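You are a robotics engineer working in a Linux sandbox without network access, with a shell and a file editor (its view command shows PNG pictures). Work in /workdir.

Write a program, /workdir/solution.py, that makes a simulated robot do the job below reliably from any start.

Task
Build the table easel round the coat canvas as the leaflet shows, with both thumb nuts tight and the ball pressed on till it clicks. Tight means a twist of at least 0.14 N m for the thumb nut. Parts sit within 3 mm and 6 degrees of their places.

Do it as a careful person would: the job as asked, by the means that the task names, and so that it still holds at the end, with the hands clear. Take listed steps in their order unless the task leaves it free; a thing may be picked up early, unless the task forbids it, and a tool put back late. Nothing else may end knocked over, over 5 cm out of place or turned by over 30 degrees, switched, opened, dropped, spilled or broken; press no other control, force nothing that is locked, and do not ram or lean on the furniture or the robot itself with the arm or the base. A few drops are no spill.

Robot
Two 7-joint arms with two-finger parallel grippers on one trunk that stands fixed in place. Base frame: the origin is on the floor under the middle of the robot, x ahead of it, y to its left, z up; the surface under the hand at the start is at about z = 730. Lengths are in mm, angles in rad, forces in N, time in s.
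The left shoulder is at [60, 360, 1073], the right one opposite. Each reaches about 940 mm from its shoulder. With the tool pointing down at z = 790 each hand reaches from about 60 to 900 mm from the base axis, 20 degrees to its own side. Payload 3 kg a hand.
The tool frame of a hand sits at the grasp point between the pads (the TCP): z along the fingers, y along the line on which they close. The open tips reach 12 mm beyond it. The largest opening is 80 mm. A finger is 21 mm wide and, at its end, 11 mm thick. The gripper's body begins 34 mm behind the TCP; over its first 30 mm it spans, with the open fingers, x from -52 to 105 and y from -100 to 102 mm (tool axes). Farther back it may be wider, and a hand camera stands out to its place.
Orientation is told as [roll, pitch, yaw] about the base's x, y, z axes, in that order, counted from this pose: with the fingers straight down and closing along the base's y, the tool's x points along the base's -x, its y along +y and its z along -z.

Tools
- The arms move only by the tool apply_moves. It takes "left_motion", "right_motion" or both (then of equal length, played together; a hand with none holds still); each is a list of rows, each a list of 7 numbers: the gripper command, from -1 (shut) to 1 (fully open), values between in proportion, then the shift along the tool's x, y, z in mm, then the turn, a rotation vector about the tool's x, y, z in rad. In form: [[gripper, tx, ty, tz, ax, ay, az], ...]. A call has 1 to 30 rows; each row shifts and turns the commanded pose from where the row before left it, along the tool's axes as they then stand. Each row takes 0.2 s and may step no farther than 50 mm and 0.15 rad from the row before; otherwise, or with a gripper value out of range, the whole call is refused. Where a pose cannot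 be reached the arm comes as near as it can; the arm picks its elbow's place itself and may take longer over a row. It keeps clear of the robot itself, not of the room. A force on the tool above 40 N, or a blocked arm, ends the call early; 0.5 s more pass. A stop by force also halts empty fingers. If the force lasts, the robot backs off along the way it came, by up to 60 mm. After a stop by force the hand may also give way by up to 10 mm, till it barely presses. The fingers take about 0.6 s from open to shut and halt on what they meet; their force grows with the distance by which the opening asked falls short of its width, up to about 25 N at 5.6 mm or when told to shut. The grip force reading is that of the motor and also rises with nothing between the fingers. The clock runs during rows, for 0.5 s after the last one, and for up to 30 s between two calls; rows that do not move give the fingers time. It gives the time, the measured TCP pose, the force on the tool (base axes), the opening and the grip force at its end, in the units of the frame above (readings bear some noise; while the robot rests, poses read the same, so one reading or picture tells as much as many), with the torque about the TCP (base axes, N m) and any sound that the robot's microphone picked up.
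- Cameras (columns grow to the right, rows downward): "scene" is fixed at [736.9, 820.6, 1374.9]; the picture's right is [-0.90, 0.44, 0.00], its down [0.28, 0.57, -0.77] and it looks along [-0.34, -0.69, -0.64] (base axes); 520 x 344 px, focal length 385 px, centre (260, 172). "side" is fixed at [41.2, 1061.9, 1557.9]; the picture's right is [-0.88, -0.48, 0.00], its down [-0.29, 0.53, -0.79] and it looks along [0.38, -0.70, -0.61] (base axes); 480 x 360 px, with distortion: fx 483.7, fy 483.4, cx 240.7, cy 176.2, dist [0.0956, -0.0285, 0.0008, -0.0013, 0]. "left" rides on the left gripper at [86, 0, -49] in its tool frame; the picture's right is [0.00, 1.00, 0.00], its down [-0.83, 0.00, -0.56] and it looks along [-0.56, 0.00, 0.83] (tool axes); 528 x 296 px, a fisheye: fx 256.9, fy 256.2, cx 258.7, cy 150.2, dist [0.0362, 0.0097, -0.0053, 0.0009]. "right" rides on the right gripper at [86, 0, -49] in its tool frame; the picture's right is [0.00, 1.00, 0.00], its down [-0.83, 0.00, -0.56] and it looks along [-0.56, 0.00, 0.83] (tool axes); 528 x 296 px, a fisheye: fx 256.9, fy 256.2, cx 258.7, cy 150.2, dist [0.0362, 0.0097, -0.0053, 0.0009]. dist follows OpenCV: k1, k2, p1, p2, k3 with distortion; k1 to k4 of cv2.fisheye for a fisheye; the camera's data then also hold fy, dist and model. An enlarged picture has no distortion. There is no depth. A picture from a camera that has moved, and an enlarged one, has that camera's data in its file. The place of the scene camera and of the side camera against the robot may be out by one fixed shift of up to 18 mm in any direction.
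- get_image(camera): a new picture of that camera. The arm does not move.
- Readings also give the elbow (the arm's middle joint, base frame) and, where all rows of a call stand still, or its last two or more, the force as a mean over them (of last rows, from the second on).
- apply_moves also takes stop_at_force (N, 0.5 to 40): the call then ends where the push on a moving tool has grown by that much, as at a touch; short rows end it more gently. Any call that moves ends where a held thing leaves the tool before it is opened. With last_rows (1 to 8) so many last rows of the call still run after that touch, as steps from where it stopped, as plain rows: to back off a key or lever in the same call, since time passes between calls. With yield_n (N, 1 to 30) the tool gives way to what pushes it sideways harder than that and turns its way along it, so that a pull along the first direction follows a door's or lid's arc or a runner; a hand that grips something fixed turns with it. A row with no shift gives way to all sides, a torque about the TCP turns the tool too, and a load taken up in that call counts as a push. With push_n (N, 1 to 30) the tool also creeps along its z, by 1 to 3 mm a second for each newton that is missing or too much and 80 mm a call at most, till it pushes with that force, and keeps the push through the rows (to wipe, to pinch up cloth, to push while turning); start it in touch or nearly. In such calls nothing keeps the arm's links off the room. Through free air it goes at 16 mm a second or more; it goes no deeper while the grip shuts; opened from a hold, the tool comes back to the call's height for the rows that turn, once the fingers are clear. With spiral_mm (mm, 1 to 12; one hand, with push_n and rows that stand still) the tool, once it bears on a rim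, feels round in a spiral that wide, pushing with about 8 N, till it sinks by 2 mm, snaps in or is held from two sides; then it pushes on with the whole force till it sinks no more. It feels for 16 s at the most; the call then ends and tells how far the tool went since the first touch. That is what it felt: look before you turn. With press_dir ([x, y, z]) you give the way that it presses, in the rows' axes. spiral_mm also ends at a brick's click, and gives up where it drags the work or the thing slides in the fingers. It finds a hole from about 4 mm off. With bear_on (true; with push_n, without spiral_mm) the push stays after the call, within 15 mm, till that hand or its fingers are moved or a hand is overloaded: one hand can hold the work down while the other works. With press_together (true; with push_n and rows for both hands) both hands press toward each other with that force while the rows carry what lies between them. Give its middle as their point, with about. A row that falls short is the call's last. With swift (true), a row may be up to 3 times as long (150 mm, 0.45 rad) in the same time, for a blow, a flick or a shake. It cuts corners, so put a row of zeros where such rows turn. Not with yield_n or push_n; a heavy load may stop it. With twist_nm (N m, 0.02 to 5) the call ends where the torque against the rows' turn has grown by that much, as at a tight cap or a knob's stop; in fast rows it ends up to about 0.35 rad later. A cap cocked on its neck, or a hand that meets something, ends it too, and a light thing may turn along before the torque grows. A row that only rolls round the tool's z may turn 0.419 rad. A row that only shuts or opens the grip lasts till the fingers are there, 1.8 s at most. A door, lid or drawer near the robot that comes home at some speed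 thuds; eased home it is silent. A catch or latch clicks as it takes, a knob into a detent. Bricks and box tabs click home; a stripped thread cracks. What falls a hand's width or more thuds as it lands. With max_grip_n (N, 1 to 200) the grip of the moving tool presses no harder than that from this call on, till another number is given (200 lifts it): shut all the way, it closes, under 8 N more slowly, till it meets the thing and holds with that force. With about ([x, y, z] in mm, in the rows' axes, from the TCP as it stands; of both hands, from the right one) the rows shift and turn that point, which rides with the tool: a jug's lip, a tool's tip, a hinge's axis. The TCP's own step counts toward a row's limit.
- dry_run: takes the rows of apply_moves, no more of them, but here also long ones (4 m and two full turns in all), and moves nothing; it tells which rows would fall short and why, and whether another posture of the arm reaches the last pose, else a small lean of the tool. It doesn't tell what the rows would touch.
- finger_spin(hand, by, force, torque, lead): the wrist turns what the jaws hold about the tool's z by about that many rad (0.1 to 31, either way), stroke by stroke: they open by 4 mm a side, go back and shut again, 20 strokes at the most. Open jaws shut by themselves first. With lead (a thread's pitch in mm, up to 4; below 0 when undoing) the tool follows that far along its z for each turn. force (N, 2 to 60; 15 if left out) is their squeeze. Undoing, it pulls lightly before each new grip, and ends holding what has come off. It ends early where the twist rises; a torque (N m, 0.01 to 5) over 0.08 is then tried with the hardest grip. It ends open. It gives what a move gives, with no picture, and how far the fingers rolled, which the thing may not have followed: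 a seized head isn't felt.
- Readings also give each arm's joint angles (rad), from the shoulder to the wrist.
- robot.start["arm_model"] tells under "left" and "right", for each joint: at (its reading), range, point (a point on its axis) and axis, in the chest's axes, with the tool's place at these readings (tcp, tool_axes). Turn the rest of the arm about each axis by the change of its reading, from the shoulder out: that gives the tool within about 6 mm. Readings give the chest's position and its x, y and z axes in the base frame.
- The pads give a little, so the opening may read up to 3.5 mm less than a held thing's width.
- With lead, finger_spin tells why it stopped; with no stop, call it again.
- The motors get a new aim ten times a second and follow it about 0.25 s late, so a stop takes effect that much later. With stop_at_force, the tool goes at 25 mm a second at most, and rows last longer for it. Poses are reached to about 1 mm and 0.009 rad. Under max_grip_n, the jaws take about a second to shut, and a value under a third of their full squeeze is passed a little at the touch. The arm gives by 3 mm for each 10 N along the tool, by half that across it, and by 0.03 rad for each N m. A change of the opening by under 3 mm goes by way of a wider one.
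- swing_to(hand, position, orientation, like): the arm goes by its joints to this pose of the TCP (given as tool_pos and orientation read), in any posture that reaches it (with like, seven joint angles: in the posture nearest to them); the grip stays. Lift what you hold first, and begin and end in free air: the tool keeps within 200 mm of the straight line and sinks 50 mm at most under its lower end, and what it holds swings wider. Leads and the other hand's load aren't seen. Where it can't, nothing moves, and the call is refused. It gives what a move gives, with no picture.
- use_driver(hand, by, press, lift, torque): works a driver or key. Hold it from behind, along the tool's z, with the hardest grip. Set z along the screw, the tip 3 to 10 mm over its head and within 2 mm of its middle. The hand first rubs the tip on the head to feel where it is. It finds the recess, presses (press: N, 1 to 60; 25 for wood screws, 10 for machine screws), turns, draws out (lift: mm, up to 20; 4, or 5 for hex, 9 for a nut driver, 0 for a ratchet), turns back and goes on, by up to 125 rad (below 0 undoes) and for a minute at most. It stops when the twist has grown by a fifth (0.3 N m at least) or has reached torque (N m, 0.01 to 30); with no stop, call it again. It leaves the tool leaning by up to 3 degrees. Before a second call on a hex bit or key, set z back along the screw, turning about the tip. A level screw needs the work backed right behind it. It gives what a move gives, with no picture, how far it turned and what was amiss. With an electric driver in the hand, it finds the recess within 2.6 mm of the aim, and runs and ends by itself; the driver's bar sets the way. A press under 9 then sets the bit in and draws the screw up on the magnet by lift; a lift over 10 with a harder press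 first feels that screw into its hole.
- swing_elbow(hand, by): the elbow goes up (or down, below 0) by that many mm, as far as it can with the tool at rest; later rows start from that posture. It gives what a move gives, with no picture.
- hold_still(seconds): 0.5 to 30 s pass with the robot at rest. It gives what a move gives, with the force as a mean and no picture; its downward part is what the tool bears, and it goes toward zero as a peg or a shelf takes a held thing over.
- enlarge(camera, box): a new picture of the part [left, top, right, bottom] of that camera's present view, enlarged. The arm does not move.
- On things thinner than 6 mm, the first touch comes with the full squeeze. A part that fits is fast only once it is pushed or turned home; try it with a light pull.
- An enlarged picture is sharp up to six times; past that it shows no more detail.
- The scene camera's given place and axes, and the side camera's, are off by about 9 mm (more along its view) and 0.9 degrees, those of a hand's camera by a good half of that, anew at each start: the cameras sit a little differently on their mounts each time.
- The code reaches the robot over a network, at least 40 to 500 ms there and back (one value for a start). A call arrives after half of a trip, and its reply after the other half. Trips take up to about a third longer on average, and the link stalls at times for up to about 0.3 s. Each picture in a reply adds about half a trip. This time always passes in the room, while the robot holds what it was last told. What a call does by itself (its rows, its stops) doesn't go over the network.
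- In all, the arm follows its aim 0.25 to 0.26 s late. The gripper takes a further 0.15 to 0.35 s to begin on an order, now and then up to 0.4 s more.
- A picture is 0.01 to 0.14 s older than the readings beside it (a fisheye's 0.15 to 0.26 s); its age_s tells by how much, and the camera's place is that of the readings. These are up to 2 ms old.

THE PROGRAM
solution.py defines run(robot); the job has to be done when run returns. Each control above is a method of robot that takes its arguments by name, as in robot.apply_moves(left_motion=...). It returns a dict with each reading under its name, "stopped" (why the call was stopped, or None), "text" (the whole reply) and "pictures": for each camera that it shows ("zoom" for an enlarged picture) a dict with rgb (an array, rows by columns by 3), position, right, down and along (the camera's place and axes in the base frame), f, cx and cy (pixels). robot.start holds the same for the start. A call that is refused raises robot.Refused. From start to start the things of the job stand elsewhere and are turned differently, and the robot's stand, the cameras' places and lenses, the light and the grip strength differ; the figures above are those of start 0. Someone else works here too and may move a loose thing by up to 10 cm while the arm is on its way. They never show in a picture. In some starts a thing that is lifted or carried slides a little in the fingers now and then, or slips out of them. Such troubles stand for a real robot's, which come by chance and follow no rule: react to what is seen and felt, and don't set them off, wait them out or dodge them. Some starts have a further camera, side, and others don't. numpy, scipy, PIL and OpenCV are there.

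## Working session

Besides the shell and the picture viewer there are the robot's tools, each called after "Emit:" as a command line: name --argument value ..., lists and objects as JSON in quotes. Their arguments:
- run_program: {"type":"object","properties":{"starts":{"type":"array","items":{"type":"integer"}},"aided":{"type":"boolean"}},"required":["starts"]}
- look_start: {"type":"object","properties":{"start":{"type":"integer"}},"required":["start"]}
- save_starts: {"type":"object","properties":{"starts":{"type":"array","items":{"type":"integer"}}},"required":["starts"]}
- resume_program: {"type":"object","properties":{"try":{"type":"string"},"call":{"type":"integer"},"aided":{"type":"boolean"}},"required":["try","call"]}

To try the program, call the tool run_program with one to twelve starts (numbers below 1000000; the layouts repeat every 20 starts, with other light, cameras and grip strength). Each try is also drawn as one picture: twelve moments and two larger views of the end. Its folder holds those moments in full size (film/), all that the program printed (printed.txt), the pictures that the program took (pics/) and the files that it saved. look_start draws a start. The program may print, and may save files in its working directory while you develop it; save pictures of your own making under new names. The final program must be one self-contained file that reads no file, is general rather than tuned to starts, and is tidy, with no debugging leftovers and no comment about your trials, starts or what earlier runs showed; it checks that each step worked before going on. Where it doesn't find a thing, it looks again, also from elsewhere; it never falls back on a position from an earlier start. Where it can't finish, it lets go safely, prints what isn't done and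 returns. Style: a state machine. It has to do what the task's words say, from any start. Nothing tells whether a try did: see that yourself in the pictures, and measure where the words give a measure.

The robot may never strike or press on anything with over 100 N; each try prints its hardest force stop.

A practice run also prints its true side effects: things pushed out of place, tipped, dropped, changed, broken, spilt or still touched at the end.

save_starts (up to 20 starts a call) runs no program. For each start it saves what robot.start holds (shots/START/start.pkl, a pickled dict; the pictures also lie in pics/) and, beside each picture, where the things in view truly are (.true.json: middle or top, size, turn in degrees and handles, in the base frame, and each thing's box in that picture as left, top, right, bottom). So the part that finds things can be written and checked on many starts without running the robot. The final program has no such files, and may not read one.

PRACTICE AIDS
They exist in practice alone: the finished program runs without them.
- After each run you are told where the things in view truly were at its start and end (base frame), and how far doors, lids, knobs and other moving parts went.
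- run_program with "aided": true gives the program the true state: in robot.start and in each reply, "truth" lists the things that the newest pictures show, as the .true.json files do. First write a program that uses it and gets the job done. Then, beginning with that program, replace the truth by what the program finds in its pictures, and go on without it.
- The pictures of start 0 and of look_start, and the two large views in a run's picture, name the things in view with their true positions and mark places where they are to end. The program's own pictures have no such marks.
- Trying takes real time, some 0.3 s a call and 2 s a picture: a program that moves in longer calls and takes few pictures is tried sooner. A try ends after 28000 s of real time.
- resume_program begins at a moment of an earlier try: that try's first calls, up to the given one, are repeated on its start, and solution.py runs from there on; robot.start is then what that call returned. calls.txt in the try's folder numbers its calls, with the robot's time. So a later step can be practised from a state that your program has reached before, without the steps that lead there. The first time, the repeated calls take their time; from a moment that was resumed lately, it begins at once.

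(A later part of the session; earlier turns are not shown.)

```bash
cd /workdir && cat src/h_grips.py src/i_steps.py
```

```text
# ---------------------------------------------------------------------------
# Choosing how to hold a part
# ---------------------------------------------------------------------------

Grip = namedtuple('Grip', 'pose width cost')           # pose: the tool's, in the part's axes

# The line on which the fingers may close, the part's width there, and points between the pads.
GRIP_SITES = {
    'upright': [(axis, 14, [(0, 0, z) for z in (85, 110, 50)]) for axis in (X, Y)],
    'mast': [(axis, width, [(0, 0, z) for z in (52, 72, 25)]) for axis, width in ((X, 10), (Y, 18))],
    'ledge': [(X, 51, [(-12.5, y, 9) for y in (12.5, -12.5, 45, -45)]),
              (Z, 16.7, [(-22, y, 8.3) for y in (25, -25)]), (Z, 12, [(2, y, 6) for y in (25, -25)])],
    'rail': [(X, 26, [(0, y, 9) for y in (0, 35, -35)]), (Z, 18, [(0, y, 9) for y in (25, -25)])],
    'clamp': [(Y, 44, [(-13, 0, 8)]), (X, 48, [(-13, 0, 8)]), (Z, 16, [(-19, y, 8) for y in (10, -10)])],
    'canvas': [(X, 16, [(0, y, 138) for y in (25, -25, 34, -34)])],
    'drawer': [(Y, 56, [(x, 0, 12) for x in (40, 60, 95)]), (Z, 22, [(40, y, 11) for y in (26, -26)])],
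    'peg': [(Y, 12.7, [(0, 0, z) for z in (31, 25)]), (Z, 39, [(0, 0, 19.5)])],
    'nut': [(Y, 23.4, [(0, 0, 9)]), (Z, 14, [(0, 0, 7)])],
    'ball': [(Y, 23.8, [(0, 0, 11.8)])],
    'pot': [(Y, 34.4, [(0, 0, 20)])],
    'brush': [(X, 10, [(0, -7, 0)])]}
# Where the fingertips may push a part home.
PUSH_SITES = {'upright': [(0, 0, 166)], 'peg': [(0, 0, 39)], 'ledge': [(2, 0, 12)], 'mast': [(0, 0, 98)],
              'rail': [(0, y, 18) for y in (20, -20)], 'clamp': [(-8, y, 16) for y in (20, -20)],
              'ball': [(0, 0, 23.7)], 'drawer': [(-14, 0, 11)], 'pot': [(0, y, 30) for y in (16, -16)]}
STROKE = 60.0              # how far the open hand comes straight up to a part


def symmetries(kind):
    """The turns that leave a part looking and fitting the same."""
    count = 36 if kind == 'brush' else 24 if kind in ROUND else 2 if kind in ('upright', 'mast', 'rail') else 1
    return np.array([turn(2 * np.pi * i / count * ROUND.get(kind, Z)) for i in range(count)])


def stands_clear(kind, pose, opening, outs):
    """Whether the hand at a pose misses a part that is shifted by each of outs, in tool axes."""
    cloud = SHAPES[kind].cloud
    cloud = apply(inv(pose), cloud[::1 + len(cloud) // 1200])
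    return all(box_distance(cloud + out, *hand_boxes(round(opening))).min() > 1.5 for out in outs)


@functools.lru_cache(maxsize=None)
def grips(kind):
    """All ways to hold a part in which the hand touches it with the pads alone."""
    found = []
    for closing, width, points in GRIP_SITES[kind]:
        straight = X if closing is Z else -Z
        flips = (1,) if len(symmetries(kind)) > 1 and closing is not Z else (1, -1)
        tilts = range(-30, 31, 10) if kind in ROUND and closing is Z else range(-180, 180, 10)
        for point, depth, tilt, flip in itertools.product(points, (11, 7.5, 5, 3), tilts, flips):
            approach = rot(tilt * DEG * closing) @ straight
            square = approach if kind == 'ball' else rot(round(tilt / 90) * np.pi / 2 * closing) @ straight
            slant = np.linalg.norm(np.cross(approach, square))
            corner = FINGER_TIP * (approach @ square) + FINGER_HALF * slant
            pose = tool_frame(point + (depth - corner) * square, approach, flip * closing)
            if stands_clear(kind, pose, width + 6, (0 * Z, 20 * Z)):
                lever = np.linalg.norm(point - SHAPES[kind].centre)
                found.append(Grip(pose, width, 0.012 * lever + 0.004 * (11 - depth) ** 3 + 0.3 * slant))
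    return found


@functools.lru_cache(maxsize=None)
def pokes(kind):
    """Poses in which the shut fingers' tips, or an edge of them, bear on a part to push it home."""
    found, inward = [], X if kind == 'drawer' else -Z
    spins = (0,) if kind in ROUND else range(0, 360, 30)
    tilts = (0,) if kind == 'ball' else range(-70, 71, 10)
    for point, spin, tilt in itertools.product(PUSH_SITES.get(kind, ()), spins, tilts):
        closing = rot(spin * DEG * inward) @ Y
        pose = tool_frame(point, rot(tilt * DEG * closing) @ inward, closing)
        local = inward @ pose[:3, :3]
        pose = pose @ frame((-FINGER_HALF * np.sign(local[0].round(3)), 0, -FINGER_TIP))
        if stands_clear(kind, pose, 0, (2.5 * local, 12 * local)):
            found.append(Grip(pose, 0.0, 0.5 * abs(local[0])))
    return found


# One arm's use of a grip at a place: the cost so far, the tool's pose there, how wide the fingers
# open, at which pose of the way they let go, and the use that this one follows.
Option = namedtuple('Option', 'cost arm grip tool opening stop before', defaults=[None] * 4)


def fresh_options(arms, choices):
    return [Option(grip.cost, arm, grip) for arm in arms for grip in choices]


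def cheapest_first(options):
    return sorted(options, key=lambda option: option.cost)


class Berth:
    """A place where a part is taken or left.

    way lists the part's poses from that place outward, and it may be let go at any of the first
    `stops` of them. spares are the gaps that the open fingers may leave round it, the widest first.
    Where the other hand is to watch, a hand had better come from its own side.
    """

    def __init__(self, world, rig, part, way, spares, stops=1, suits=lambda grip: True, watched=False):
        self.space = Space(world, rig.arms[0], but=[part], alone=True, around=(way[0][:3, 3], 330 + part.shape.radius))
        self.way, self.spares, self.stops, self.suits, self.watched = np.array(way), spares, stops, suits, watched
        self.turns = symmetries(part.kind)
        self.rated = {}

    def room(self, poses, opening):
        """The least clearance of the hand along some poses, told up to 8 mm."""
        free = min(8, self.space.height(poses[0], opening) + 3)
        for pose in poses:
            if free > 1.2:
                free = min(free, self.space.hand(pose, opening, 8))
        return free

    def rate(self, hold, width):
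        """The cost of cramped room for a hold, how wide to open the fingers, and where."""
        key = hold.tobytes(), width
        if key not in self.rated:
            best, carried, closed = (np.inf, None, None), self.way @ hold, 8
            for stop in reversed(range(self.stops)):
                closed = min(closed, self.room(carried[stop:None if stop == self.stops - 1 else stop + 1], width))
                stroke = [carried[stop] @ frame(-out * Z) for out in (0, 14, 34, STROKE)]
                for spare in self.spares if closed > 1.2 else ():
                    free = min(closed, self.room(stroke, width + spare))
                    cost = ((8 - free) / 5) ** 2 + 0.05 * (self.spares[0] - spare) + 0.3 * stop
                    if free > 1.2 and cost < best[0]:
                        best = cost, min(width + spare, 80), stop
                    if free == closed:
                        break
            self.rated[key] = best
        return self.rated[key]

    def usable(self, grip):
        """The grip under those turns of the part that keep the hand above the table."""
        holds = self.turns @ grip.pose
        tools = self.way[self.stops - 1] @ holds
        return holds[(tools[:, 2, 2] < 0.3) & (self.space.height(tools, grip.width + self.spares[-1]) > 1.2)]

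    def extend(self, options, most=None):
        """The options, or the cheapest of them, carried on to this place as far as they can be."""
        usable = ((option, self.usable(option.grip)) for option in cheapest_first(options) if self.suits(option.grip))
        usable = list(itertools.islice(((option, holds) for option, holds in usable if len(holds)), most))
        found = []
        for arm in dict.fromkeys(option.arm for option, _ in usable):
            own = [(option, holds) for option, holds in usable if option.arm is arm]
            stack = np.concatenate([holds for _, holds in own])
            near, strains = arm.chain.solve(self.way[0] @ stack)
            far, more = arm.chain.solve(self.way[-1] @ stack, near)
            across = np.maximum(stack[:, :3, 2] @ (arm.outward @ self.way[0][:3, :3]), 0)
            strains, end = np.maximum(strains, more) + 2.5 * self.watched * across ** 2, 0
            for option, holds in own:
                best, limit, end = None, option.cost + 6, end + len(holds)
                for i in end - len(holds) + np.argsort(strains[end - len(holds):end]):
                    if option.cost + strains[i] > limit - 0.1:
                        break
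                    cost, opening, stop = self.rate(stack[i], option.grip.width)
                    cost += option.cost + strains[i]
                    if cost < limit and min(self.space.links(q, arm) for q in (near[i], far[i])) > 10:
                        best = Option(cost, arm, option.grip, self.way[0] @ stack[i], opening, stop, option)
                        limit = cost
                found += [best] if best else []
        return cheapest_first(found)


def table_berth(world, rig, part, pose):
    return Berth(world, rig, part, [shifted(pose, lift * Z) for lift in (0, 15, 35, 60)], (16, 11, 7))


def plan_takes(world, rig, part):
    """The ways to pick a part up, the cheapest first. A thin bar may be taken askew: it rolls as the fingers shut."""
    options, found = fresh_options(rig.arms, grips(part.kind)), []
    for skew in (0, 11, 22) if part.kind in ('mast', 'upright') else (0,):
        for sign in {np.sign(skew), -np.sign(skew)} if not found or found[0].cost > 2 else ():
            berth = table_berth(world, rig, part, part.pose @ turn(sign * skew * DEG * Z))
            found = cheapest_first(found + [take._replace(cost=take.cost + 0.1 * skew) for take in berth.extend(options)])
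    return found


# ---------------------------------------------------------------------------
# Changing the grip: from hand to hand, or by way of the table
# ---------------------------------------------------------------------------

PASSING_SPARE = 12.0
# The ways in which a part stays lying when it is put down.
STEADY_RESTS = {**{kind: ups[:1] for kind, ups in RESTS.items()}, 'canvas': [], 'upright': [Y, X], 'mast': [X, Y],
                'rail': [Z, X], 'peg': [X], 'nut': [Z, -Z]}


def hands_apart(poses, opening, other_opening):
    """The gap between a hand and another at each of some poses in its axes."""
    (middles, halves), (others, other_halves) = hand_boxes(round(opening)), hand_boxes(round(other_opening))
    theirs = poses[:, :3, :3].transpose(0, 2, 1)
    crossed = unit(np.cross(np.eye(3)[:, None], theirs[:, None]).reshape(-1, 9, 3))
    axes = np.concatenate([np.broadcast_to(np.eye(3), theirs.shape), theirs, crossed], 1).transpose(0, 2, 1)
    centres = (others @ theirs + poses[:, None, :3, 3]) @ axes
    extents = (halves @ np.abs(axes))[:, :, None] + (other_halves @ np.abs(theirs @ axes))[:, None]
    return (np.abs((middles @ axes)[:, :, None] - centres[:, None]) - extents).max(3).min((1, 2))


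def plan_hand_over(kind, holds, leaves):
    """Ways for the other hand to take over a held part, the cheapest first; tool is its pose in the giver's axes."""
    pairs = [(hold, leave) for hold in holds[:60] for leave in [x for x in leaves if x.arm is not hold.arm][:80]]
    if not pairs:
        return []
    turns = symmetries(kind)
    poses = np.concatenate([inv(hold.grip.pose) @ turns @ leave.grip.pose for hold, leave in pairs])
    costs = np.repeat([hold.cost + leave.cost for hold, leave in pairs], len(turns)) + 0.6 * (1 + poses[:, 2, 2])
    widths = np.repeat([(hold.grip.width, leave.grip.width) for hold, leave in pairs], len(turns), 0)
    order, found = np.array([i for i in np.argsort(costs) if poses[i, 2, 2] < 0.2][:20000]), []
    for chunk in np.split(order, range(400, len(order), 400)):
        if not len(chunk) or (len(found) > 8 and costs[chunk[0]] > cheapest_first(found)[0].cost):
            break
        for giving, taking in np.unique(widths[chunk], axis=0):
            these = chunk[(widths[chunk] == (giving, taking)).all(1)]
            free = np.minimum(hands_apart(poses[these], giving, taking) + 1.5, 8)
            these, free = these[free > 2.7], free[free > 2.7]
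            for back in (frame(-out * Z) for out in (0, 15, 40) if len(these)):
                free = np.minimum(free, hands_apart(poses[these] @ back, giving, taking + PASSING_SPARE))
                free = np.minimum(free, hands_apart(inv(back) @ poses[these], giving + PASSING_SPARE, taking))
            for i, room in zip(these[free > 2.5], free[free > 2.5]):
                hold, leave = pairs[i // len(turns)]
                found.append(Option(costs[i] + ((8 - room) / 5) ** 2, leave.arm, leave.grip, poses[i],
                                    leave.grip.width + PASSING_SPARE, 0, hold))
    return cheapest_first(found)


def meetings(world, giver, passing):
    """Poses for the giving hand, low over the table, that leave both arms at ease; the best first."""
    taker, wrists = giver.rig.other(giver), unit(Z - passing.tool[:3, 2])
    spots = np.array(list(itertools.product((400, 470, 540, 610), range(-240, 241, 120), (930, 1020, 1130))), float)
    spots = spots[world.on_table(spots - 30 * X)]
    space = Space(world, giver, alone=True)
    room = space.tree.query(spots, distance_upper_bound=170)[0]
    spots = spots[np.argsort(np.abs(spots - (470, 0, 930)) @ (1, 0.6, 1) + 8 * (170 - np.minimum(room, 170)))[:8]]
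    turns = [rot(yaw * Z) @ rot(roll * DEG * Y) @ swing(wrists, -giver.outward)
             for yaw in (0, -0.5, 0.5) for roll in range(0, 360, 15)]
    poses = np.array([frame(spot, R) for spot in spots for R in turns])
    (mine, strains), (theirs, more) = giver.chain.solve(poses), taker.chain.solve(poses @ passing.tool)
    costs = strains + more + 0.003 * (poses[:, 2, 3] - 930)
    for i in np.argsort(costs)[:60]:
        hands = [(poses[i], giver, mine[i]), (poses[i] @ passing.tool, taker, theirs[i])]
        if costs[i] < 6 and all(min(space.links(q, arm), space.height(pose, 80), space.hand(pose, 80),
                                    space.hand(pose @ frame(-STROKE * Z), 80)) > 25 for pose, arm, q in hands):
            yield poses[i]


def free_spots(world, rig, part):
    """Up to three places on the table with room round them, well within the arms' reach."""
    inset = 70 + part.shape.radius
    xs, ys = (np.arange(low + inset, high - inset, 20) for low, high in TABLE.T)
    spots = apply(world.mat.pose, list(itertools.product(xs, ys, [0])))
    spots[:, 2] = world.floor(spots)
    cloud = Space(world, rig.arms[0], but=[part], alone=True).cloud
    low, tall = (cKDTree(points[:, :2]).query(spots[:, :2])[0]
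                 for points in (cloud, cloud[cloud[:, 2] > world.mat.pose[2, 3] + 30]))
    reach = np.min([np.linalg.norm((spots - arm.chain.points[1])[:, :2], axis=1) for arm in rig.arms], 0)
    merit = (np.minimum(low - part.shape.radius, 45) + 0.35 * np.minimum(tall, 190) + (spots[:, 2] - TABLE_HEIGHT)
             - 0.25 * np.maximum(np.abs(reach - 520) - 70, 0) - 0.04 * np.abs(spots[:, 1]))
    merit[low < part.shape.radius + 4] = -np.inf
    for _ in range(3):
        if np.isfinite(merit.max()):
            yield spots[merit.argmax()]
            merit[np.linalg.norm(spots - spots[merit.argmax()], axis=1) < 130] = -np.inf


def resting(kind, up, yaw, spot):
    """The pose of a part that lies on a spot with one of its directions up."""
    shape = SHAPES[kind]
    pose = frame(R=rot(yaw * Z) @ swing(up, Z)) @ frame(-shape.centre)
    return shifted(pose, spot - apply(pose, shape.vertices)[:, 2].min() * Z)


def plan_stopover(world, rig, part, holds, leaves):
    """Ways to put a held part down where it can be taken anew, the cheapest first."""
    found = []
    for spot in free_spots(world, rig, part):
        for up in STEADY_RESTS[part.kind]:
            upright = part.kind in ROUND and abs(up @ ROUND[part.kind]) > 0.99
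            for yaw in np.linspace(0, 2 * np.pi, 1 if upright else 8, endpoint=False):
                berth = table_berth(world, rig, part, resting(part.kind, up, yaw, spot))
                for put in berth.extend(holds, 8)[:1]:
                    onward = min([option.cost for option in berth.extend(leaves, 10)], default=7)
                    found.append(put._replace(cost=put.cost + onward))
    return cheapest_first(found)


Route = namedtuple('Route', 'by option')               # by: 'direct', 'hand_over' or 'stopover'


def plan_route(world, rig, part, holds, berth):
    """The best way to go on toward a berth from any of some holds on a part, or None."""
    direct = berth.extend(holds)
    routes = [(option.cost, Route('direct', option)) for option in direct[:1]]
    if holds and (not direct or direct[0].cost > holds[0].cost + 4.5):
        leaves = berth.extend(fresh_options(rig.arms, grips(part.kind)))
        routes += [(option.cost + 2.5, Route('stopover', option))
                   for option in plan_stopover(world, rig, part, holds, leaves)[:1]]
        routes += [(option.cost + 3.5, Route('hand_over', option))
                   for option in plan_hand_over(part.kind, holds, leaves)[:8]
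                   if next(meetings(world, option.before.arm, option), None) is not None][:1]
    return min(routes, key=lambda entry: entry[0], default=(0, None))[1]
# ---------------------------------------------------------------------------
# The leaflet's steps, and the easel as it grows
# ---------------------------------------------------------------------------

SOCKET_DEPTH, MAST_DEPTH = 19.4, 13.0
LEDGE_LEVEL = PEG_HOLE + 6.35
RAIL_TOP = SHOULDER + 18
HOVER = 16.0               # how far from its hole a part waits while it is lined up


def on_easel(x, y, z, R=None):
    """A pose in the box's axes; x, y and z count along the leaning easel, from between the uprights' feet."""
    return SOCKETS @ frame((x, y, z - SOCKET_DEPTH), R)


# place: the part's pose in the box's axes; on: the earlier steps' parts that it fits to;
# way: its offsets from that place, in its own axes, from where it enters outward.
Step = namedtuple('Step', 'name kind place on way')
SIDE_Y = {'right': -POST_Y, 'left': POST_Y}
UPRIGHTS = ['right upright', 'left upright']
STEPS = [
    *[Step(f'{side} upright', 'upright', on_easel(0, y, 0), ['box'], [SOCKET_DEPTH * Z])
      for side, y in SIDE_Y.items()],
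    *[Step(f'{side} peg', 'peg', on_easel(PEG_PIN - 7, y, PEG_HOLE, swing(Z, -X)), [f'{side} upright'], [PEG_PIN * Z])
      for side, y in SIDE_Y.items()],
    Step('ledge', 'ledge', on_easel(0, 0, LEDGE_LEVEL), UPRIGHTS,
         [(SHOULDER - LEDGE_LEVEL) * Z, (STUD_TOP - LEDGE_LEVEL) * Z]),
    Step('head rail', 'rail', on_easel(0, 0, SHOULDER), UPRIGHTS, [(STUD_TOP - SHOULDER) * Z]),
    *[Step(f'{side} thumb nut', 'nut', on_easel(0, y, RAIL_TOP), [f'{side} upright'], [(STUD_TOP - RAIL_TOP) * Z])
      for side, y in SIDE_Y.items()],
    Step('mast', 'mast', on_easel(0, 0, RAIL_TOP - MAST_DEPTH), ['head rail'], [MAST_DEPTH * Z]),
    Step('canvas', 'canvas', on_easel(-22.5, 0, LEDGE_LEVEL + 12), ['ledge'], [5 * Z, 11 * Z, 11 * Z - 8 * X]),
    Step('clamp', 'clamp', on_easel(0, 0, LEDGE_LEVEL + 162), ['mast'], [27 * Z, 37 * Z]),
    Step('ball', 'ball', on_easel(0, 0, RAIL_TOP - MAST_DEPTH + 88), ['mast'], [10 * Z]),
    Step('drawer', 'drawer', frame((-77.5, 0, SLOT_Z[0] + 0.5)), ['box'], [-118.5 * X]),
    Step('pot', 'pot', frame((*RING, DECK)), ['box'], [6.5 * Z]),
    Step('brush', 'brush', frame((CLIP_X, 24.4, DECK + 13)), ['box'], [8 * Z])]
PLACES = {'box': np.eye(4), **{step.name: step.place for step in STEPS}}

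# seek: the push (N) that tells of a rim; push: the one that takes the part home (harder level pushes
# would slide the box); let_go: how far short of its place the hand may leave it;
# play: how far it may be off its place once it is in, along and about its axes.
Fit = namedtuple('Fit', 'seek push let_go play')
FITS = {'upright': Fit(6, 8, (0,), (0.4, 0.4, 0.3, 0.015, 0.025, 0.025)),
        'peg': Fit(3, 3.5, (0, 4, 8), (0.4, 0.4, 1.5, 0.04, 0.04, 0.1)),
        'ledge': Fit(2.5, 5, (53, 58, 70), (0.5, 0.5, 0.7, 0.02, 0.05, 0.03)),
        'rail': Fit(3, 5, (0,), (0.7, 0.7, 0.4, 0.02, 0.02, 0.04)),
        'nut': Fit(4, 4, (0,), (0.3, 0.3, 0.7, 0.02, 0.02, 0.1)),
        'mast': Fit(5, 7, (0,), (0.5, 0.5, 0.4, 0.04, 0.06, 0.04)),
        'canvas': Fit(3, 4, (0,), (1.5, 2.5, 0.5, 0.01, 0.06, 0.02)),
        'clamp': Fit(4, 4, (0,), (0.5, 0.5, 1.5, 0.04, 0.06, 0.05)),
        'ball': Fit(5, 30, (0,), (0.3, 0.3, 0.7, 0.03, 0.03, 0.1)),
        'drawer': Fit(2.5, 3.5, (62, 75), (1.0, 0.7, 0.4, 0.01, 0.01, 0.01)),
        'pot': Fit(4, 4, (0,), (0.4, 0.4, 0.3, 0.01, 0.01, 0.1)),
        'brush': Fit(3, 3, (0, 2, 4, 6), (0.7, 2.0, 0.7, 0.01, 0.1, 0.02))}


def offsets_in(step):
    """A part's offsets from its place: where the hand may let it go, and on out to where it waits."""
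    offsets = [short * unit(step.way[0]) for short in FITS[step.kind].let_go]
    stops = [offsets[-1], *step.way]
    stops.append(stops[-1] + HOVER * unit(stops[-1] - stops[-2]))
    for a, b in zip(stops, stops[1:]):
        offsets += list(np.linspace(a, b, int(np.linalg.norm(b - a) / 18) + 2)[1:])
    return offsets


def along_thread(grip):
    return grip.pose[2, 2] < -0.996 and np.hypot(*grip.pose[:2, 3]) < 4


class Easel:
    """The box and the parts that are built on it, by the names of their steps."""

    def __init__(self, world, box):
        self.world, self.box, self.parts = world, box, {'box': box}
        self.lost = False

    def place_on(self, name, step):
        return self.parts[name].pose @ inv(PLACES[name]) @ step.place

    def place(self, step, offset=(0, 0, 0)):
        """A part's pose at an offset from its place, going by how the parts that carry it really stand."""
        poses = [self.place_on(name, step) @ frame(offset) for name in step.on]
        if len(poses) == 1:
            return poses[0]
        right, left = (apply(pose, y * Y) for pose, y in zip(poses, SIDE_Y.values()))
        return tool_frame((right + left) / 2, poses[0][:3, 2] + poses[1][:3, 2], left - right)

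    def miss(self, step, part, point=np.zeros(3)):
        """How far a point of a part is short of its place along the way in, and its offset across that way."""
        axis = unit(step.way[0])
        offset = apply(inv(self.place(step)) @ part.pose, point) - point
        return offset @ axis, offset - (offset @ axis) * axis

    def berth(self, rig, step, part):
        """Where a step's part is built in. A nut has to be held along its thread."""
        return Berth(self.world, rig, part, [self.place(step, offset) for offset in offsets_in(step)], (10, 6),
                     len(FITS[step.kind].let_go), lambda grip: step.kind != 'nut' or along_thread(grip), True)

    def ties(self, step, part, slack=0.0):
        """What binds a part to those that carry it, if it may be short of its place by about slack."""
        play = FITS[step.kind].play + np.r_[slack * np.abs(unit(step.way[0])), 0, 0, 0]
        short = self.miss(step, part)[0] * unit(step.way[0]) * (slack > 0)
        joints = [y * Y for y in SIDE_Y.values()] if len(step.on) > 1 else [0 * Y]
        return [Tie(part, self.parts[name], inv(PLACES[name]) @ step.place @ frame(short),
                    certainty(play, part, part.pose @ frame(joint))) for name, joint in zip(step.on, joints)]

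    def move_to(self, pose):
        self.lost, change = False, pose @ inv(self.box.pose)
        for part in self.parts.values():
            part.pose = change @ part.pose

    def follow_box(self, views):
        """The box can slide: move it, with all that is on it, to where the pictures show it."""
        box, others = self.box, self.world.screens(self.box)
        starts = [shifted(box.pose, offset) for offset in (0 * X, 6 * X, -6 * X, 6 * Y, -6 * Y)]
        pose, share = best_fit(box.shape, starts, views, others, (4, 4, 0.05, 1e-4, 1e-4, 0.03), 0.08)
        count = agreement(box.shape, pose, views, others)[1]
        note('box', p6(inv(box.pose) @ pose), share, count)  # dev
        if count > 80 and share > 0.45 and (np.array(gap(pose, box.pose)) > (2.0, 0.015)).any():
            self.move_to(pose)
        if count > 200 and share < 0.35:
            self.lost = True
            raise Trouble('the box is no longer where it was')

    def measure(self, views, more=()):
        """Renew the poses of all that is built, and of the things in further ties, from the same pictures."""
        ties = [Tie(self.box, None, self.box.pose, certainty((1, 1, 0.05, 1e-4, 1e-4, 0.008))), *more]
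        ties += [tie for step in STEPS if step.name in self.parts for tie in self.ties(step, self.parts[step.name])]
        adjust(ties, views, (4, 3, 2, 1.5, 1, 0.7), self.world.standing())
        note('easel', p6(self.box.pose), [p6(inv(v.given @ v.camera.offset) @ v.pose)[:3] for v in views])  # dev
```

```bash
cd /workdir && cat src/j_handling.py src/k_builder.py
```

```text
# ---------------------------------------------------------------------------
# Taking hold, fitting in and letting go
# ---------------------------------------------------------------------------

HOPS = 14                  # how often a part is tried at a hole before it is looked at again
DIP = 3.5                  # a part has found its hole once it is this far in
CANT = 7.0                 # how much higher the second hole of the ledge or the rail is held than the first
GIVE = 0.15                # of the arm, mm for each N across the tool
NUT_LEAD, NUT_TWIST = 1.0, 0.2
NUT_GRIP = 15.5            # the grasp point over a nut's underside while it is turned
TIPS = {'drawer': 118.5 * X}                           # the end that goes in first, if not the origin


def grasp(arm, part, tool, grip):
    """Bring the open fingers straight up to a pose round a part, and shut them on it."""
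    if (arm.feel(tool @ frame(-12 * Z), 5) or arm.feel(tool, 5, pace=2.5)) and gap(arm.pose, tool)[0] > 3.5:
        raise Trouble('the fingers met something on their way')
    arm.set_opening(0)
    note('closed', arm.opening, grip.width, p6(inv(tool) @ arm.pose), arm.force)  # dev
    if abs(arm.opening + 1 - grip.width) > 3.5:
        raise Trouble(f'the fingers did not shut on the {part.kind} as they should')
    arm.held, arm.width = part, grip.width
    arm.grasp = grip.pose @ frame(apply(inv(tool), arm.pose[:3, 3]) * (1, 0, 1))


def back_out(world, arm):
    """Draw the hand straight back till it is clear."""
    space = Space(world, arm)
    for distance in range(int(STROKE), 150, 20):
        if space.hand(arm.aim @ frame(-distance * Z), arm.opening) > 15:
            break
    else:
        distance = STROKE
    arm.move(arm.aim @ frame(-distance * Z))


def release(world, arm, opening):
    arm.held = None
    arm.set_opening(opening)
    note('released', arm.force, arm.opening)  # dev
    back_out(world, arm)


def get_clear(world, arm):
    """Open an idle hand that has shut on something, and take it away from what it is close to."""
    if arm.grip == -1 and arm.opening > 2:
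        arm.set_opening(arm.opening + 10)
    space = Space(world, arm)
    if min(space.hand(arm.pose, arm.opening), space.height(arm.pose, arm.opening) - 15) < 12:
        back_out(world, arm)


class Insertion:
    """Feeds a held part into its place with a light touch. Each further attempt searches more widely."""

    def __init__(self, arm, easel, step, attempt):
        self.arm, self.easel, self.step, self.part = arm, easel, step, arm.held
        self.axis, self.entry = unit(step.way[0]), np.linalg.norm(step.way[0])
        self.spread = 0.3 + 0.15 * min(attempt, 4)
        self.aside = np.zeros(3)
        self.point = TIPS.get(step.kind, np.zeros(3))      # the point of the part that is being fed

    def straight(self, distance):
        return self.easel.place(self.step, distance * self.axis)

    def canted(self, name, distance, other):
        """The part with one hole over the named upright at a distance, and the second hole at another."""
        hole = PLACES[name][1, 3] * Y
        over = apply(self.easel.place_on(name, self.step), hole + distance * self.axis)
        cant = turn((distance - other) / (2 * hole[1]) * X)
        return frame(over, self.straight(distance)[:3, :3]) @ cant @ frame(-hole)

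    def tool(self, pose):
        return pose @ frame(self.aside) @ self.arm.grasp

    def miss(self):
        return self.easel.miss(self.step, self.part, self.point)

    def approach(self, way):
        """Go by the way's outer points to just before the hole."""
        for pose in way:
            if self.arm.feel(self.tool(pose), 4, pace=2.5) and self.miss()[0] > self.entry + DIP + 2:
                raise Trouble(f'the {self.step.name} met something on its way in')
            self.arm.trim()

    def feed(self, pose_at, goal, force, pace):
        """Advance till the part is that short of its place.

        Where it catches on the rim, it is lifted and tried just beside; where it binds inside, it gives way.
        """
        arm, across = self.arm, swing(Z, self.axis)[:, :2]
        for tries in range(1, HOPS + 1):
            stopped, (depth, offset) = arm.feel(self.tool(pose_at(goal)), force, pace), self.miss()
            push = self.straight(0)[:3, :3].T @ arm.force
            note('  caught' if stopped else '  fed', depth, tries, offset, 'aside', self.aside, 'F', push)  # dev
            if not stopped or depth < max(goal, 0) + 1.8:
                return
            if depth > self.entry - 2.5:
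                lifted = pose_at(max(depth + 2.5, self.entry + 1.5))
                above = self.tool(lifted)
                self.aside = self.spread * np.sqrt(tries) * across @ (np.cos(2.4 * tries), np.sin(2.4 * tries))
                arm.move(above, self.tool(lifted), pace=2)
                arm.trim()
            else:
                self.aside = self.aside + GIVE * across @ across.T @ push
                arm.move(self.tool(pose_at(depth + 1)), pace=2)
        raise Trouble(f'the {self.step.name} does not find its way in')

    def enter(self):
        """Find the way into the hole, or onto one upright and then the other."""
        step, seek = self.step, FITS[self.step.kind].seek
        before, inside = self.entry + DIP, self.entry - DIP
        way = [self.easel.place(step, offset) for offset in step.way[:0:-1]]
        if len(step.on) == 1:
            self.approach([*way, self.straight(before)])
            self.feed(self.straight, inside, seek, 0.5)
            self.aside = 0.7 * self.miss()[1]
            return
        near, far = sorted(step.on, key=lambda name: abs(PLACES[name][1, 3] - self.arm.grasp[1, 3]))
        for name, pose_at in ((near, lambda distance: self.canted(near, distance, distance + CANT)),
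                              (far, lambda distance: self.canted(far, distance, inside))):
            self.point = PLACES[name][1, 3] * Y
            self.approach([*way * (name == near), pose_at(before)])
            self.feed(pose_at, inside, seek, 0.5)
            self.aside = np.zeros(3)
        self.point = np.zeros(3)

    def drive(self, goal):
        """Go on from just inside the hole; slowly at the end."""
        force = FITS[self.step.kind].push
        for short, pace in ((max(goal, 4), 3 if self.entry > 25 else 1.2), (goal, 0.7)):
            if self.miss()[0] > short + 2.5:
                self.feed(self.straight, short, force, pace)

    def press(self):
        """Go on till the part bears with its whole push, wherever that is."""
        self.arm.feel(self.tool(self.straight(-14)), FITS[self.step.kind].push, pace=0.7)
        note('  pressed', self.miss(), self.straight(0)[:3, :3].T @ self.arm.force)  # dev


def spin_down(arm, seat, height):
    """Turn a nut, that is that high over its seat, down its thread; tells whether it got tight."""
    arm.held = None
    for _ in range(10):
        reply = arm.spin(12.0, NUT_TWIST, NUT_LEAD)
        note('spin', p6(inv(seat) @ arm.pose), height, arm.opening, arm.q, [line for line in reply['text'].split('\n') if not line.startswith(('left', 'right', 'chest', 'clock'))])  # dev
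        if 'rose to the torque' in reply['text']:
            return True
        height = max(height - NUT_LEAD * reply['fingers rolled'] / (2 * np.pi), 0)
        upright = swing(arm.aim[:3, 2], -seat[:3, 2]) @ arm.aim[:3, :3]
        arm.move(frame(apply(seat, (height + NUT_GRIP) * Z), upright), pace=2)
    return False
# ---------------------------------------------------------------------------
# The state machine
# ---------------------------------------------------------------------------

State = enum.Enum('State', 'SURVEY NEXT_STEP FIND PICK CARRY HAND_OVER PUT_DOWN ALIGN INSERT CONFIRM '
                           'SCREW VERIFY PUSH RECOVER FINISH GIVE_UP DONE')
AT_EASEL = (State.INSERT, State.CONFIRM, State.SCREW, State.PUSH)
PATIENCE = 12              # how often one step may come back to the same state


class Builder:
    """Builds the easel step by step. Each state is a method that gives the next state."""

    def __init__(self, robot):
        self.rig, self.world = Rig(robot), World()
        self.scout, self.easel = Scout(self.rig, self.world), None
        self.state, self.failed = State.SURVEY, None
        self.visits = Counter()            # of each state, in the present step
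        self.step = self.part = self.arm = None
        self.views = None                  # of the part where it lies
        self.option = None                 # the planned use of a grip
        self.way_back = None               # the part's pose and the fingers' opening where it was taken
        self.fastened = False              # the nut has been felt to be tight, or the ball heard to click
        self.reviews = 0

    def run(self):
        while self.state is not State.DONE:
            checkpoint(self)  # dev
            self.visits[self.state] += 1
            try:
                self.state = getattr(self, self.state.name.lower())()
            except Trouble as trouble:
                print(f'{self.state.name}: {trouble}')
                note('TROUBLE', trouble)  # dev
                self.failed = self.failed if self.state is State.RECOVER else self.state
                self.state = State.RECOVER
            if self.visits[self.state] >= PATIENCE:
                self.state = State.GIVE_UP

    # ----- measuring the present step's part against its place -----

    def place(self, offset=(0, 0, 0)):
        return self.easel.place(self.step, offset)

    def shortfall(self):
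        return self.easel.miss(self.step, self.part)[0]

    def watch(self, points, ahead=()):
        """Pictures of some points, from the working hand and from the free one at several places.

        They are chosen to tell best where things are across the part's way in. The free hand ends
        well clear of the poses ahead of the working one.
        """
        watcher, middle = self.rig.other(self.arm), points.mean(0)
        size = 2 * np.linalg.norm(points - middle, axis=1).max() + 60
        axis = self.place()[:3, :3] @ unit(self.step.way[0])
        views = [self.arm.picture(middle, size)]

        def dislike(directions):
            sights = [unit(view.eye - middle) * (1 if i else 0.6) for i, view in enumerate(views)]
            known = 1.05 * np.eye(3) + sum(s @ s * np.eye(3) - np.outer(s, s) for s in sights)
            spread = np.linalg.inv(known - directions[:, :, None] * directions[:, None])
            return (2.5 * np.log(np.trace(spread, axis1=1, axis2=2) - spread @ axis @ axis)
                    + sum(2.0 * (directions @ sight > 0.97) for sight in sights[1:]))

        for distance, clear_of in ((170, ()), (170, ()), (250, ahead))[:3 if ahead else 2]:
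            if go_and_see(self.world, watcher, points, max(distance, size), dislike, [self.part], clear_of,
                          (54, 41, 29, 17)):
                views.append(watcher.picture(middle, size))
            elif clear_of:
                park(self.world, watcher)
        return views

    def glance(self):
        """A picture of the part from each hand as it stands."""
        return [arm.picture(self.part.centre, 2 * self.part.shape.radius + 60) for arm in self.rig.arms]

    def with_box(self, views):
        """The views and a wider one, after they have been used to follow the box."""
        views = [*views, self.rig.other(self.arm).picture(self.easel.box.centre, 280)]
        self.easel.follow_box(views)
        return views

    def play(self):
        """The certainty of the held part's pose: it can slide between the pads and turn about their line."""
        tilt = 0.02 if self.part.kind in ROUND else 0.003
        return certainty((4, 0.2, 4, tilt, 0.02 if self.part.kind == 'ball' else 0.07, tilt), self.part, self.arm.pose)

    def measure_grasp(self, views):
        """See how the part lies in the fingers."""
        arm, part, others = self.arm, self.part, self.world.screens(self.part)
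        slides = [np.eye(4), *[frame(d * axis) for d in (-6, 6) for axis in (X, Z)], turn(0.13 * Y), turn(-0.13 * Y)]
        starts = [arm.pose @ slide @ inv(arm.grasp) for slide in slides[:5 if part.kind == 'ball' else 7]]
        pose, share = best_fit(part.shape, starts, views, others, self.play(), 0.06)
        note('in hand', p6(inv(arm.pose) @ pose @ arm.grasp), share)  # dev
        part.pose, arm.grasp = pose, inv(pose) @ arm.pose
        return share

    def measure_held(self, views):
        """Renew the poses of the held part and of the easel from the same pictures."""
        arm, part = self.arm, self.part
        self.measure_grasp(views)
        self.easel.measure(self.with_box(views), [Tie(part, None, part.pose, self.play())])
        note('joint', p6(inv(arm.pose) @ part.pose @ arm.grasp), 'supports', [p6(inv(self.easel.box.pose @ PLACES[name]) @ self.easel.parts[name].pose) for name in self.step.on])  # dev
        snap(self.state.name, views, [(t.shape, t.pose) for t in (part, *self.easel.parts.values())], self.world.screens())  # dev
        arm.grasp = inv(part.pose) @ arm.pose

    def locate(self, views):
        """Look for the loose part along its way in; tells whether it is there."""
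        part, step, views = self.part, self.step, self.with_box(views)
        others, axis = self.world.screens(part), unit(step.way[0])
        starts = [self.place(short * axis) for short in np.arange(0, max(self.shortfall(), 0) + 6, 5)]
        play = FITS[step.kind].play + np.r_[0.7 + 3 * np.abs(axis), 0, 0, 0]
        last, part.pose = part.pose, starts[0]
        part.pose = best_fit(part.shape, starts, views, others, certainty(play, part, starts[0]))[0]
        self.easel.measure(views, self.easel.ties(step, part, slack=3))
        share, count = agreement(part.shape, part.pose, views, others, 0.7)
        note('locate', p6(inv(self.place()) @ part.pose), share, count)  # dev
        snap(self.state.name, views, [(t.shape, t.pose) for t in (part, *self.easel.parts.values())], self.world.screens())  # dev
        if share < 0.55 or count < 30:
            part.pose = last
            return False
        return True

    # ----- states -----

    def survey(self):
        self.world.things, self.world.mat = [], None
        self.scout.survey()
        note('world', p6(self.world.mat.pose), p6(self.scout.box.pose), self.scout.missing(), [p6(a.camera.offset) for a in self.rig.arms])  # dev
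        self.easel = Easel(self.world, self.scout.box)
        return State.NEXT_STEP

    def next_step(self):
        self.visits.clear()
        self.fastened = False
        self.step = next((step for step in STEPS if step.name not in self.easel.parts), None)
        return State.FIND if self.step else State.FINISH

    def find(self):
        """Look at the part, and choose a grip from which it can go on to its place."""
        self.part, self.views = self.scout.find(self.step.kind, self.place()[:3, 3])
        takes = plan_takes(self.world, self.rig, self.part)
        route = plan_route(self.world, self.rig, self.part, takes, self.easel.berth(self.rig, self.step, self.part))
        if not route:
            raise Trouble(f'the {self.step.name} cannot be gripped where it lies')
        self.option = route.option.before
        note('part', p6(self.part.pose), 'plan', route.by, self.option.arm.side, self.option.cost, route.option.cost, 'grip', p6(self.option.grip.pose), 'z', self.option.tool[:3, 2], self.option.opening)  # dev
        return State.PICK

    def pick(self):
        """Take a last look at the part from above it, and take it up."""
        take, part = self.option, self.part
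        arm = self.arm = self.scout.take_turn(take.arm)
        arm.set_opening(take.opening)
        travel(self.world, arm, take.tool @ frame(-STROKE * Z))
        view, others = arm.picture(part.centre, 2 * part.shape.radius + 30), self.world.screens(part)
        pose = fit(part.shape, part.pose, [*self.views, view], (2, 1.5, 1, 0.7), (2, 2, 1, 0.003, 0.003, 0.03), others)
        share, count = agreement(part.shape, pose, [view], others, 1.0)
        note('last look', p6(inv(part.pose) @ pose), share, count)  # dev
        snap('pick', [*self.views, view], [(part.shape, pose)], others)  # dev
        if count > 15 and share < 0.45:
            raise Trouble(f'the {self.step.name} is no longer where it was')
        self.way_back = pose, take.opening
        grasp(arm, part, pose @ inv(part.pose) @ take.tool, take.grip)
        arm.move(shifted(arm.aim, 15 * Z), shifted(arm.aim, 60 * Z))
        return State.CARRY

    def holds(self):
        return [Option(0, self.arm, Grip(self.arm.grasp, self.arm.width, 0))]

    def back_again(self):
        """The option of putting the held part back where it was taken."""
        pose, opening = self.way_back
        return self.holds()[0]._replace(tool=pose @ self.arm.grasp, opening=max(opening, self.arm.width + 7))

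    def carry(self):
        """Take the part to where it waits at the easel, or else see to a change of the grip."""
        arm, berth = self.arm, self.easel.berth(self.rig, self.step, self.part)
        route = plan_route(self.world, self.rig, self.part, self.holds(), berth)
        if not route:
            self.option = self.back_again()
            return State.PUT_DOWN
        self.option = route.option
        note('route', route.by, route.option.cost, 'z', route.option.tool[:3, 2], 'x', route.option.tool[:3, 0], route.option.opening, route.option.stop)  # dev
        if route.by != 'direct':
            return State.HAND_OVER if route.by == 'hand_over' else State.PUT_DOWN
        arm.grasp = inv(berth.way[0]) @ self.option.tool
        goal = berth.way[-1] @ arm.grasp
        if gap(arm.pose, goal)[0] > 20 or not try_travel(self.world, arm, goal):
            travel(self.world, self.scout.take_turn(arm), goal)
        return State.ALIGN

    def hand_over(self):
        giver, taker, part, passing = self.arm, self.option.arm, self.part, self.option
        self.scout.take_turn(giver)
        if not any(try_travel(self.world, giver, pose) for pose in meetings(self.world, giver, passing)):
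            raise Trouble('the hands find no place to meet')
        taker.set_opening(passing.opening)
        planned = giver.grasp
        self.measure_grasp(self.watch(outline_points(part)))
        if (np.array(gap(inv(planned), inv(giver.grasp))) > (2.5, 0.08)).any():
            return State.CARRY
        moved = (giver.pose @ inv(giver.grasp) - giver.pose @ inv(planned))[:3, 3]
        tool = giver.pose @ passing.tool
        tool = tool @ frame((moved @ tool[:3, 1]) * Y)
        travel(self.world, taker, tool @ frame(-STROKE * Z))
        hold = inv(giver.pose @ inv(planned)) @ giver.pose @ passing.tool
        grasp(taker, part, tool, passing.grip._replace(pose=hold))
        self.arm = taker
        release(self.world, giver, giver.width + PASSING_SPARE)
        park(self.world, giver)
        return State.CARRY

    def put_down(self):
        arm, put = self.scout.take_turn(self.arm), self.option
        travel(self.world, arm, shifted(put.tool, 60 * Z))
        if not (arm.feel(shifted(put.tool, 8 * Z), 3) or arm.feel(shifted(put.tool, -8 * Z), 3, pace=1.2)):
            raise Trouble('the table was not felt')
        note('put', p6(inv(put.tool) @ arm.pose))  # dev
        release(self.world, arm, put.opening)
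        return State.FIND

    def align(self):
        """Measure how the part lies in the fingers and against its place."""
        arm, part, step = self.arm, self.part, self.step
        ahead = [self.place(offset) @ arm.grasp for offset in offsets_in(step)[::2]]
        ahead += [arm.pose, ahead[0] @ frame(-STROKE * Z)]
        entry = apply(self.place(step.way[-1]), part.shape.vertices[::1 + len(part.shape.vertices) // 40])
        planned = arm.grasp
        self.measure_held(self.watch(np.vstack([outline_points(part), entry]), ahead))
        return State.CARRY if (np.array(gap(planned, arm.grasp)) > (4, 0.08)).any() else State.INSERT

    def insert(self):
        """Bring the part to the mouth of its hole, find the way in with a light touch, and push it home."""
        step = self.step
        insertion = Insertion(self.arm, self.easel, step, self.visits[State.INSERT])
        self.rig.heard = ''
        insertion.enter()
        if step.kind in ('nut', 'ball'):
            insertion.press()
        else:
            insertion.drive(FITS[step.kind].let_go[self.option.stop] or -4.0)
        self.fastened = 'click' in self.rig.heard
        note('heard', [line for line in self.rig.heard.split('\n') if not line.startswith(('left', 'right', 'chest', 'clock', 'stopped in'))])  # dev
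        return State.CONFIRM

    def confirm(self):
        """Let go only when the pictures show that the part has gone in."""
        step = self.step
        self.measure_held(self.glance())
        depth, aside = self.easel.miss(step, self.part, TIPS.get(step.kind, np.zeros(3)))
        note('confirm', p6(inv(self.place()) @ self.part.pose))  # dev
        if depth > max(np.linalg.norm(step.way[0]) - 2.5, 3) or depth < -6 or np.linalg.norm(aside) > 3.5:
            raise Trouble(f'the {step.name} did not go in')
        if step.kind == 'nut':
            return State.SCREW
        release(self.world, self.arm, self.option.opening)
        return State.VERIFY

    def reach(self, choices, spare):
        """Bring a hand to just before the part where it sits in the easel; gives the tool's pose in its axes."""
        axis, start = unit(self.step.way[0]), self.shortfall() + 12
        way = [self.place(short * axis) for short in np.linspace(0, start, int(start / 18) + 2)]
        options = Berth(self.world, self.rig, self.part, way, (spare,)).extend(fresh_options(self.rig.arms, choices))
        if not options:
            raise Trouble(f'the fingers cannot get at the {self.step.name}')
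        arm = self.arm = self.scout.take_turn(options[0].arm)
        hold = inv(way[0]) @ options[0].tool
        note('reach', arm.side, options[0].cost, p6(hold), options[0].tool[:3, 2])  # dev
        arm.set_opening(options[0].opening)
        travel(self.world, arm, way[-1] @ hold @ frame(-30 * Z))
        arm.move(way[-1] @ hold)
        return hold

    def screw(self):
        """Turn the nut down its stud till it is tight."""
        height = max(self.shortfall(), 0)
        if self.arm.held:
            self.scout.take_turn(self.arm)
        else:
            hold = self.reach(list(filter(along_thread, grips('nut'))), 12)
            self.arm.feel(self.place(height * Z) @ hold, 5, pace=2.5)
            if self.fastened:
                self.arm.spin(-6.0, NUT_TWIST + 0.1, -NUT_LEAD)
        self.fastened = spin_down(self.arm, self.place(), height)
        self.part.pose = self.place(height * Z)
        release(self.world, self.arm, 40)
        return State.VERIFY

    def verify(self):
        """See that the part is there, and how far in."""
        part, kind = self.part, self.step.kind
        points = np.vstack([outline_points(part), apply(self.place() @ inv(part.pose), outline_points(part))])
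        watching = gap(self.rig.other(self.arm).pose, rest_pose(self.rig.other(self.arm)))[0] > 10
        if not (watching and self.locate(self.glance())) and not self.locate(self.watch(points)):
            raise Trouble(f'the {self.step.name} is not in its place')
        again = State.SCREW if kind == 'nut' else State.PUSH
        if self.shortfall() > (1.5 if self.visits[again] < 2 else 2.5):
            return again
        if kind in ('nut', 'ball') and not self.fastened and self.visits[again] < 3:
            return again
        part.built_in, self.easel.parts[self.step.name] = True, part
        return State.NEXT_STEP

    def push(self):
        """Press the part home with the fingertips."""
        hold = self.reach(pokes(self.step.kind), 0)
        arm, start = self.arm, self.arm.aim
        force = FITS[self.step.kind].push * min(1 + 0.3 * (self.visits[State.PUSH] - 1), 2)
        end = self.place((-14 if self.step.kind == 'ball' else -3) * unit(self.step.way[0])) @ hold
        self.rig.heard = ''
        stopped = arm.feel(frame(end[:3, 3], start[:3, :3]), min(force, 37), pace=1.0)
        self.fastened |= 'click' in self.rig.heard
        note('pushed', stopped, p6(inv(self.place()) @ arm.pose @ inv(hold)), arm.force, self.fastened)  # dev
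        arm.move(start)
        back_out(self.world, arm)
        arm.set_opening(60)
        return State.VERIFY

    def recover(self):
        """Get the hands clear, and take the step up again from where it stands."""
        world, part = self.world, self.part
        for arm in self.rig.arms:
            if not arm.held:
                get_clear(world, arm)
        if self.failed in (State.SURVEY, State.FINISH):
            return self.failed
        holder = next((arm for arm in self.rig.arms if arm.held), None)
        if holder:
            self.arm = holder
            if self.failed in AT_EASEL:
                offsets = offsets_in(self.step)
                near = np.argmin([gap(self.place(offset), part.pose)[0] for offset in offsets])
                holder.move(*[self.place(offset) @ holder.grasp for offset in offsets[near + 1:] or offsets[-1:]],
                            pace=3)
            elif world.lift(part.shape, part.pose) < 30:
                holder.move(shifted(holder.aim, 50 * Z))
        if self.easel.lost:
            self.easel.move_to(self.scout.find_box())
        if holder:
            return State.CARRY
        if self.failed in AT_EASEL:
            return State.VERIFY
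        if part in world.loose() and world.lift(part.shape, part.pose) > 14:
            self.scout.look_for(part)
        return State.FIND

    def finish(self):
        """Take the hands away."""
        for arm in self.rig.arms:
            park(self.world, arm)
        print('The easel is built.')
        return State.DONE

    def give_up(self):
        """Put down what is held, take the hands away, and tell what is not done."""
        for arm in self.rig.arms:
            with contextlib.suppress(Trouble):
                if arm.held:
                    self.arm, self.option = arm, self.back_again()
                    self.put_down()
                get_clear(self.world, arm)
                park(self.world, arm)
        done = self.easel.parts if self.easel else ()
        print('Not done:', ', '.join(step.name for step in STEPS if step.name not in done))
        return State.DONE


def run(robot):
    cv2.setNumThreads(1)
    Builder(robot).run()
```

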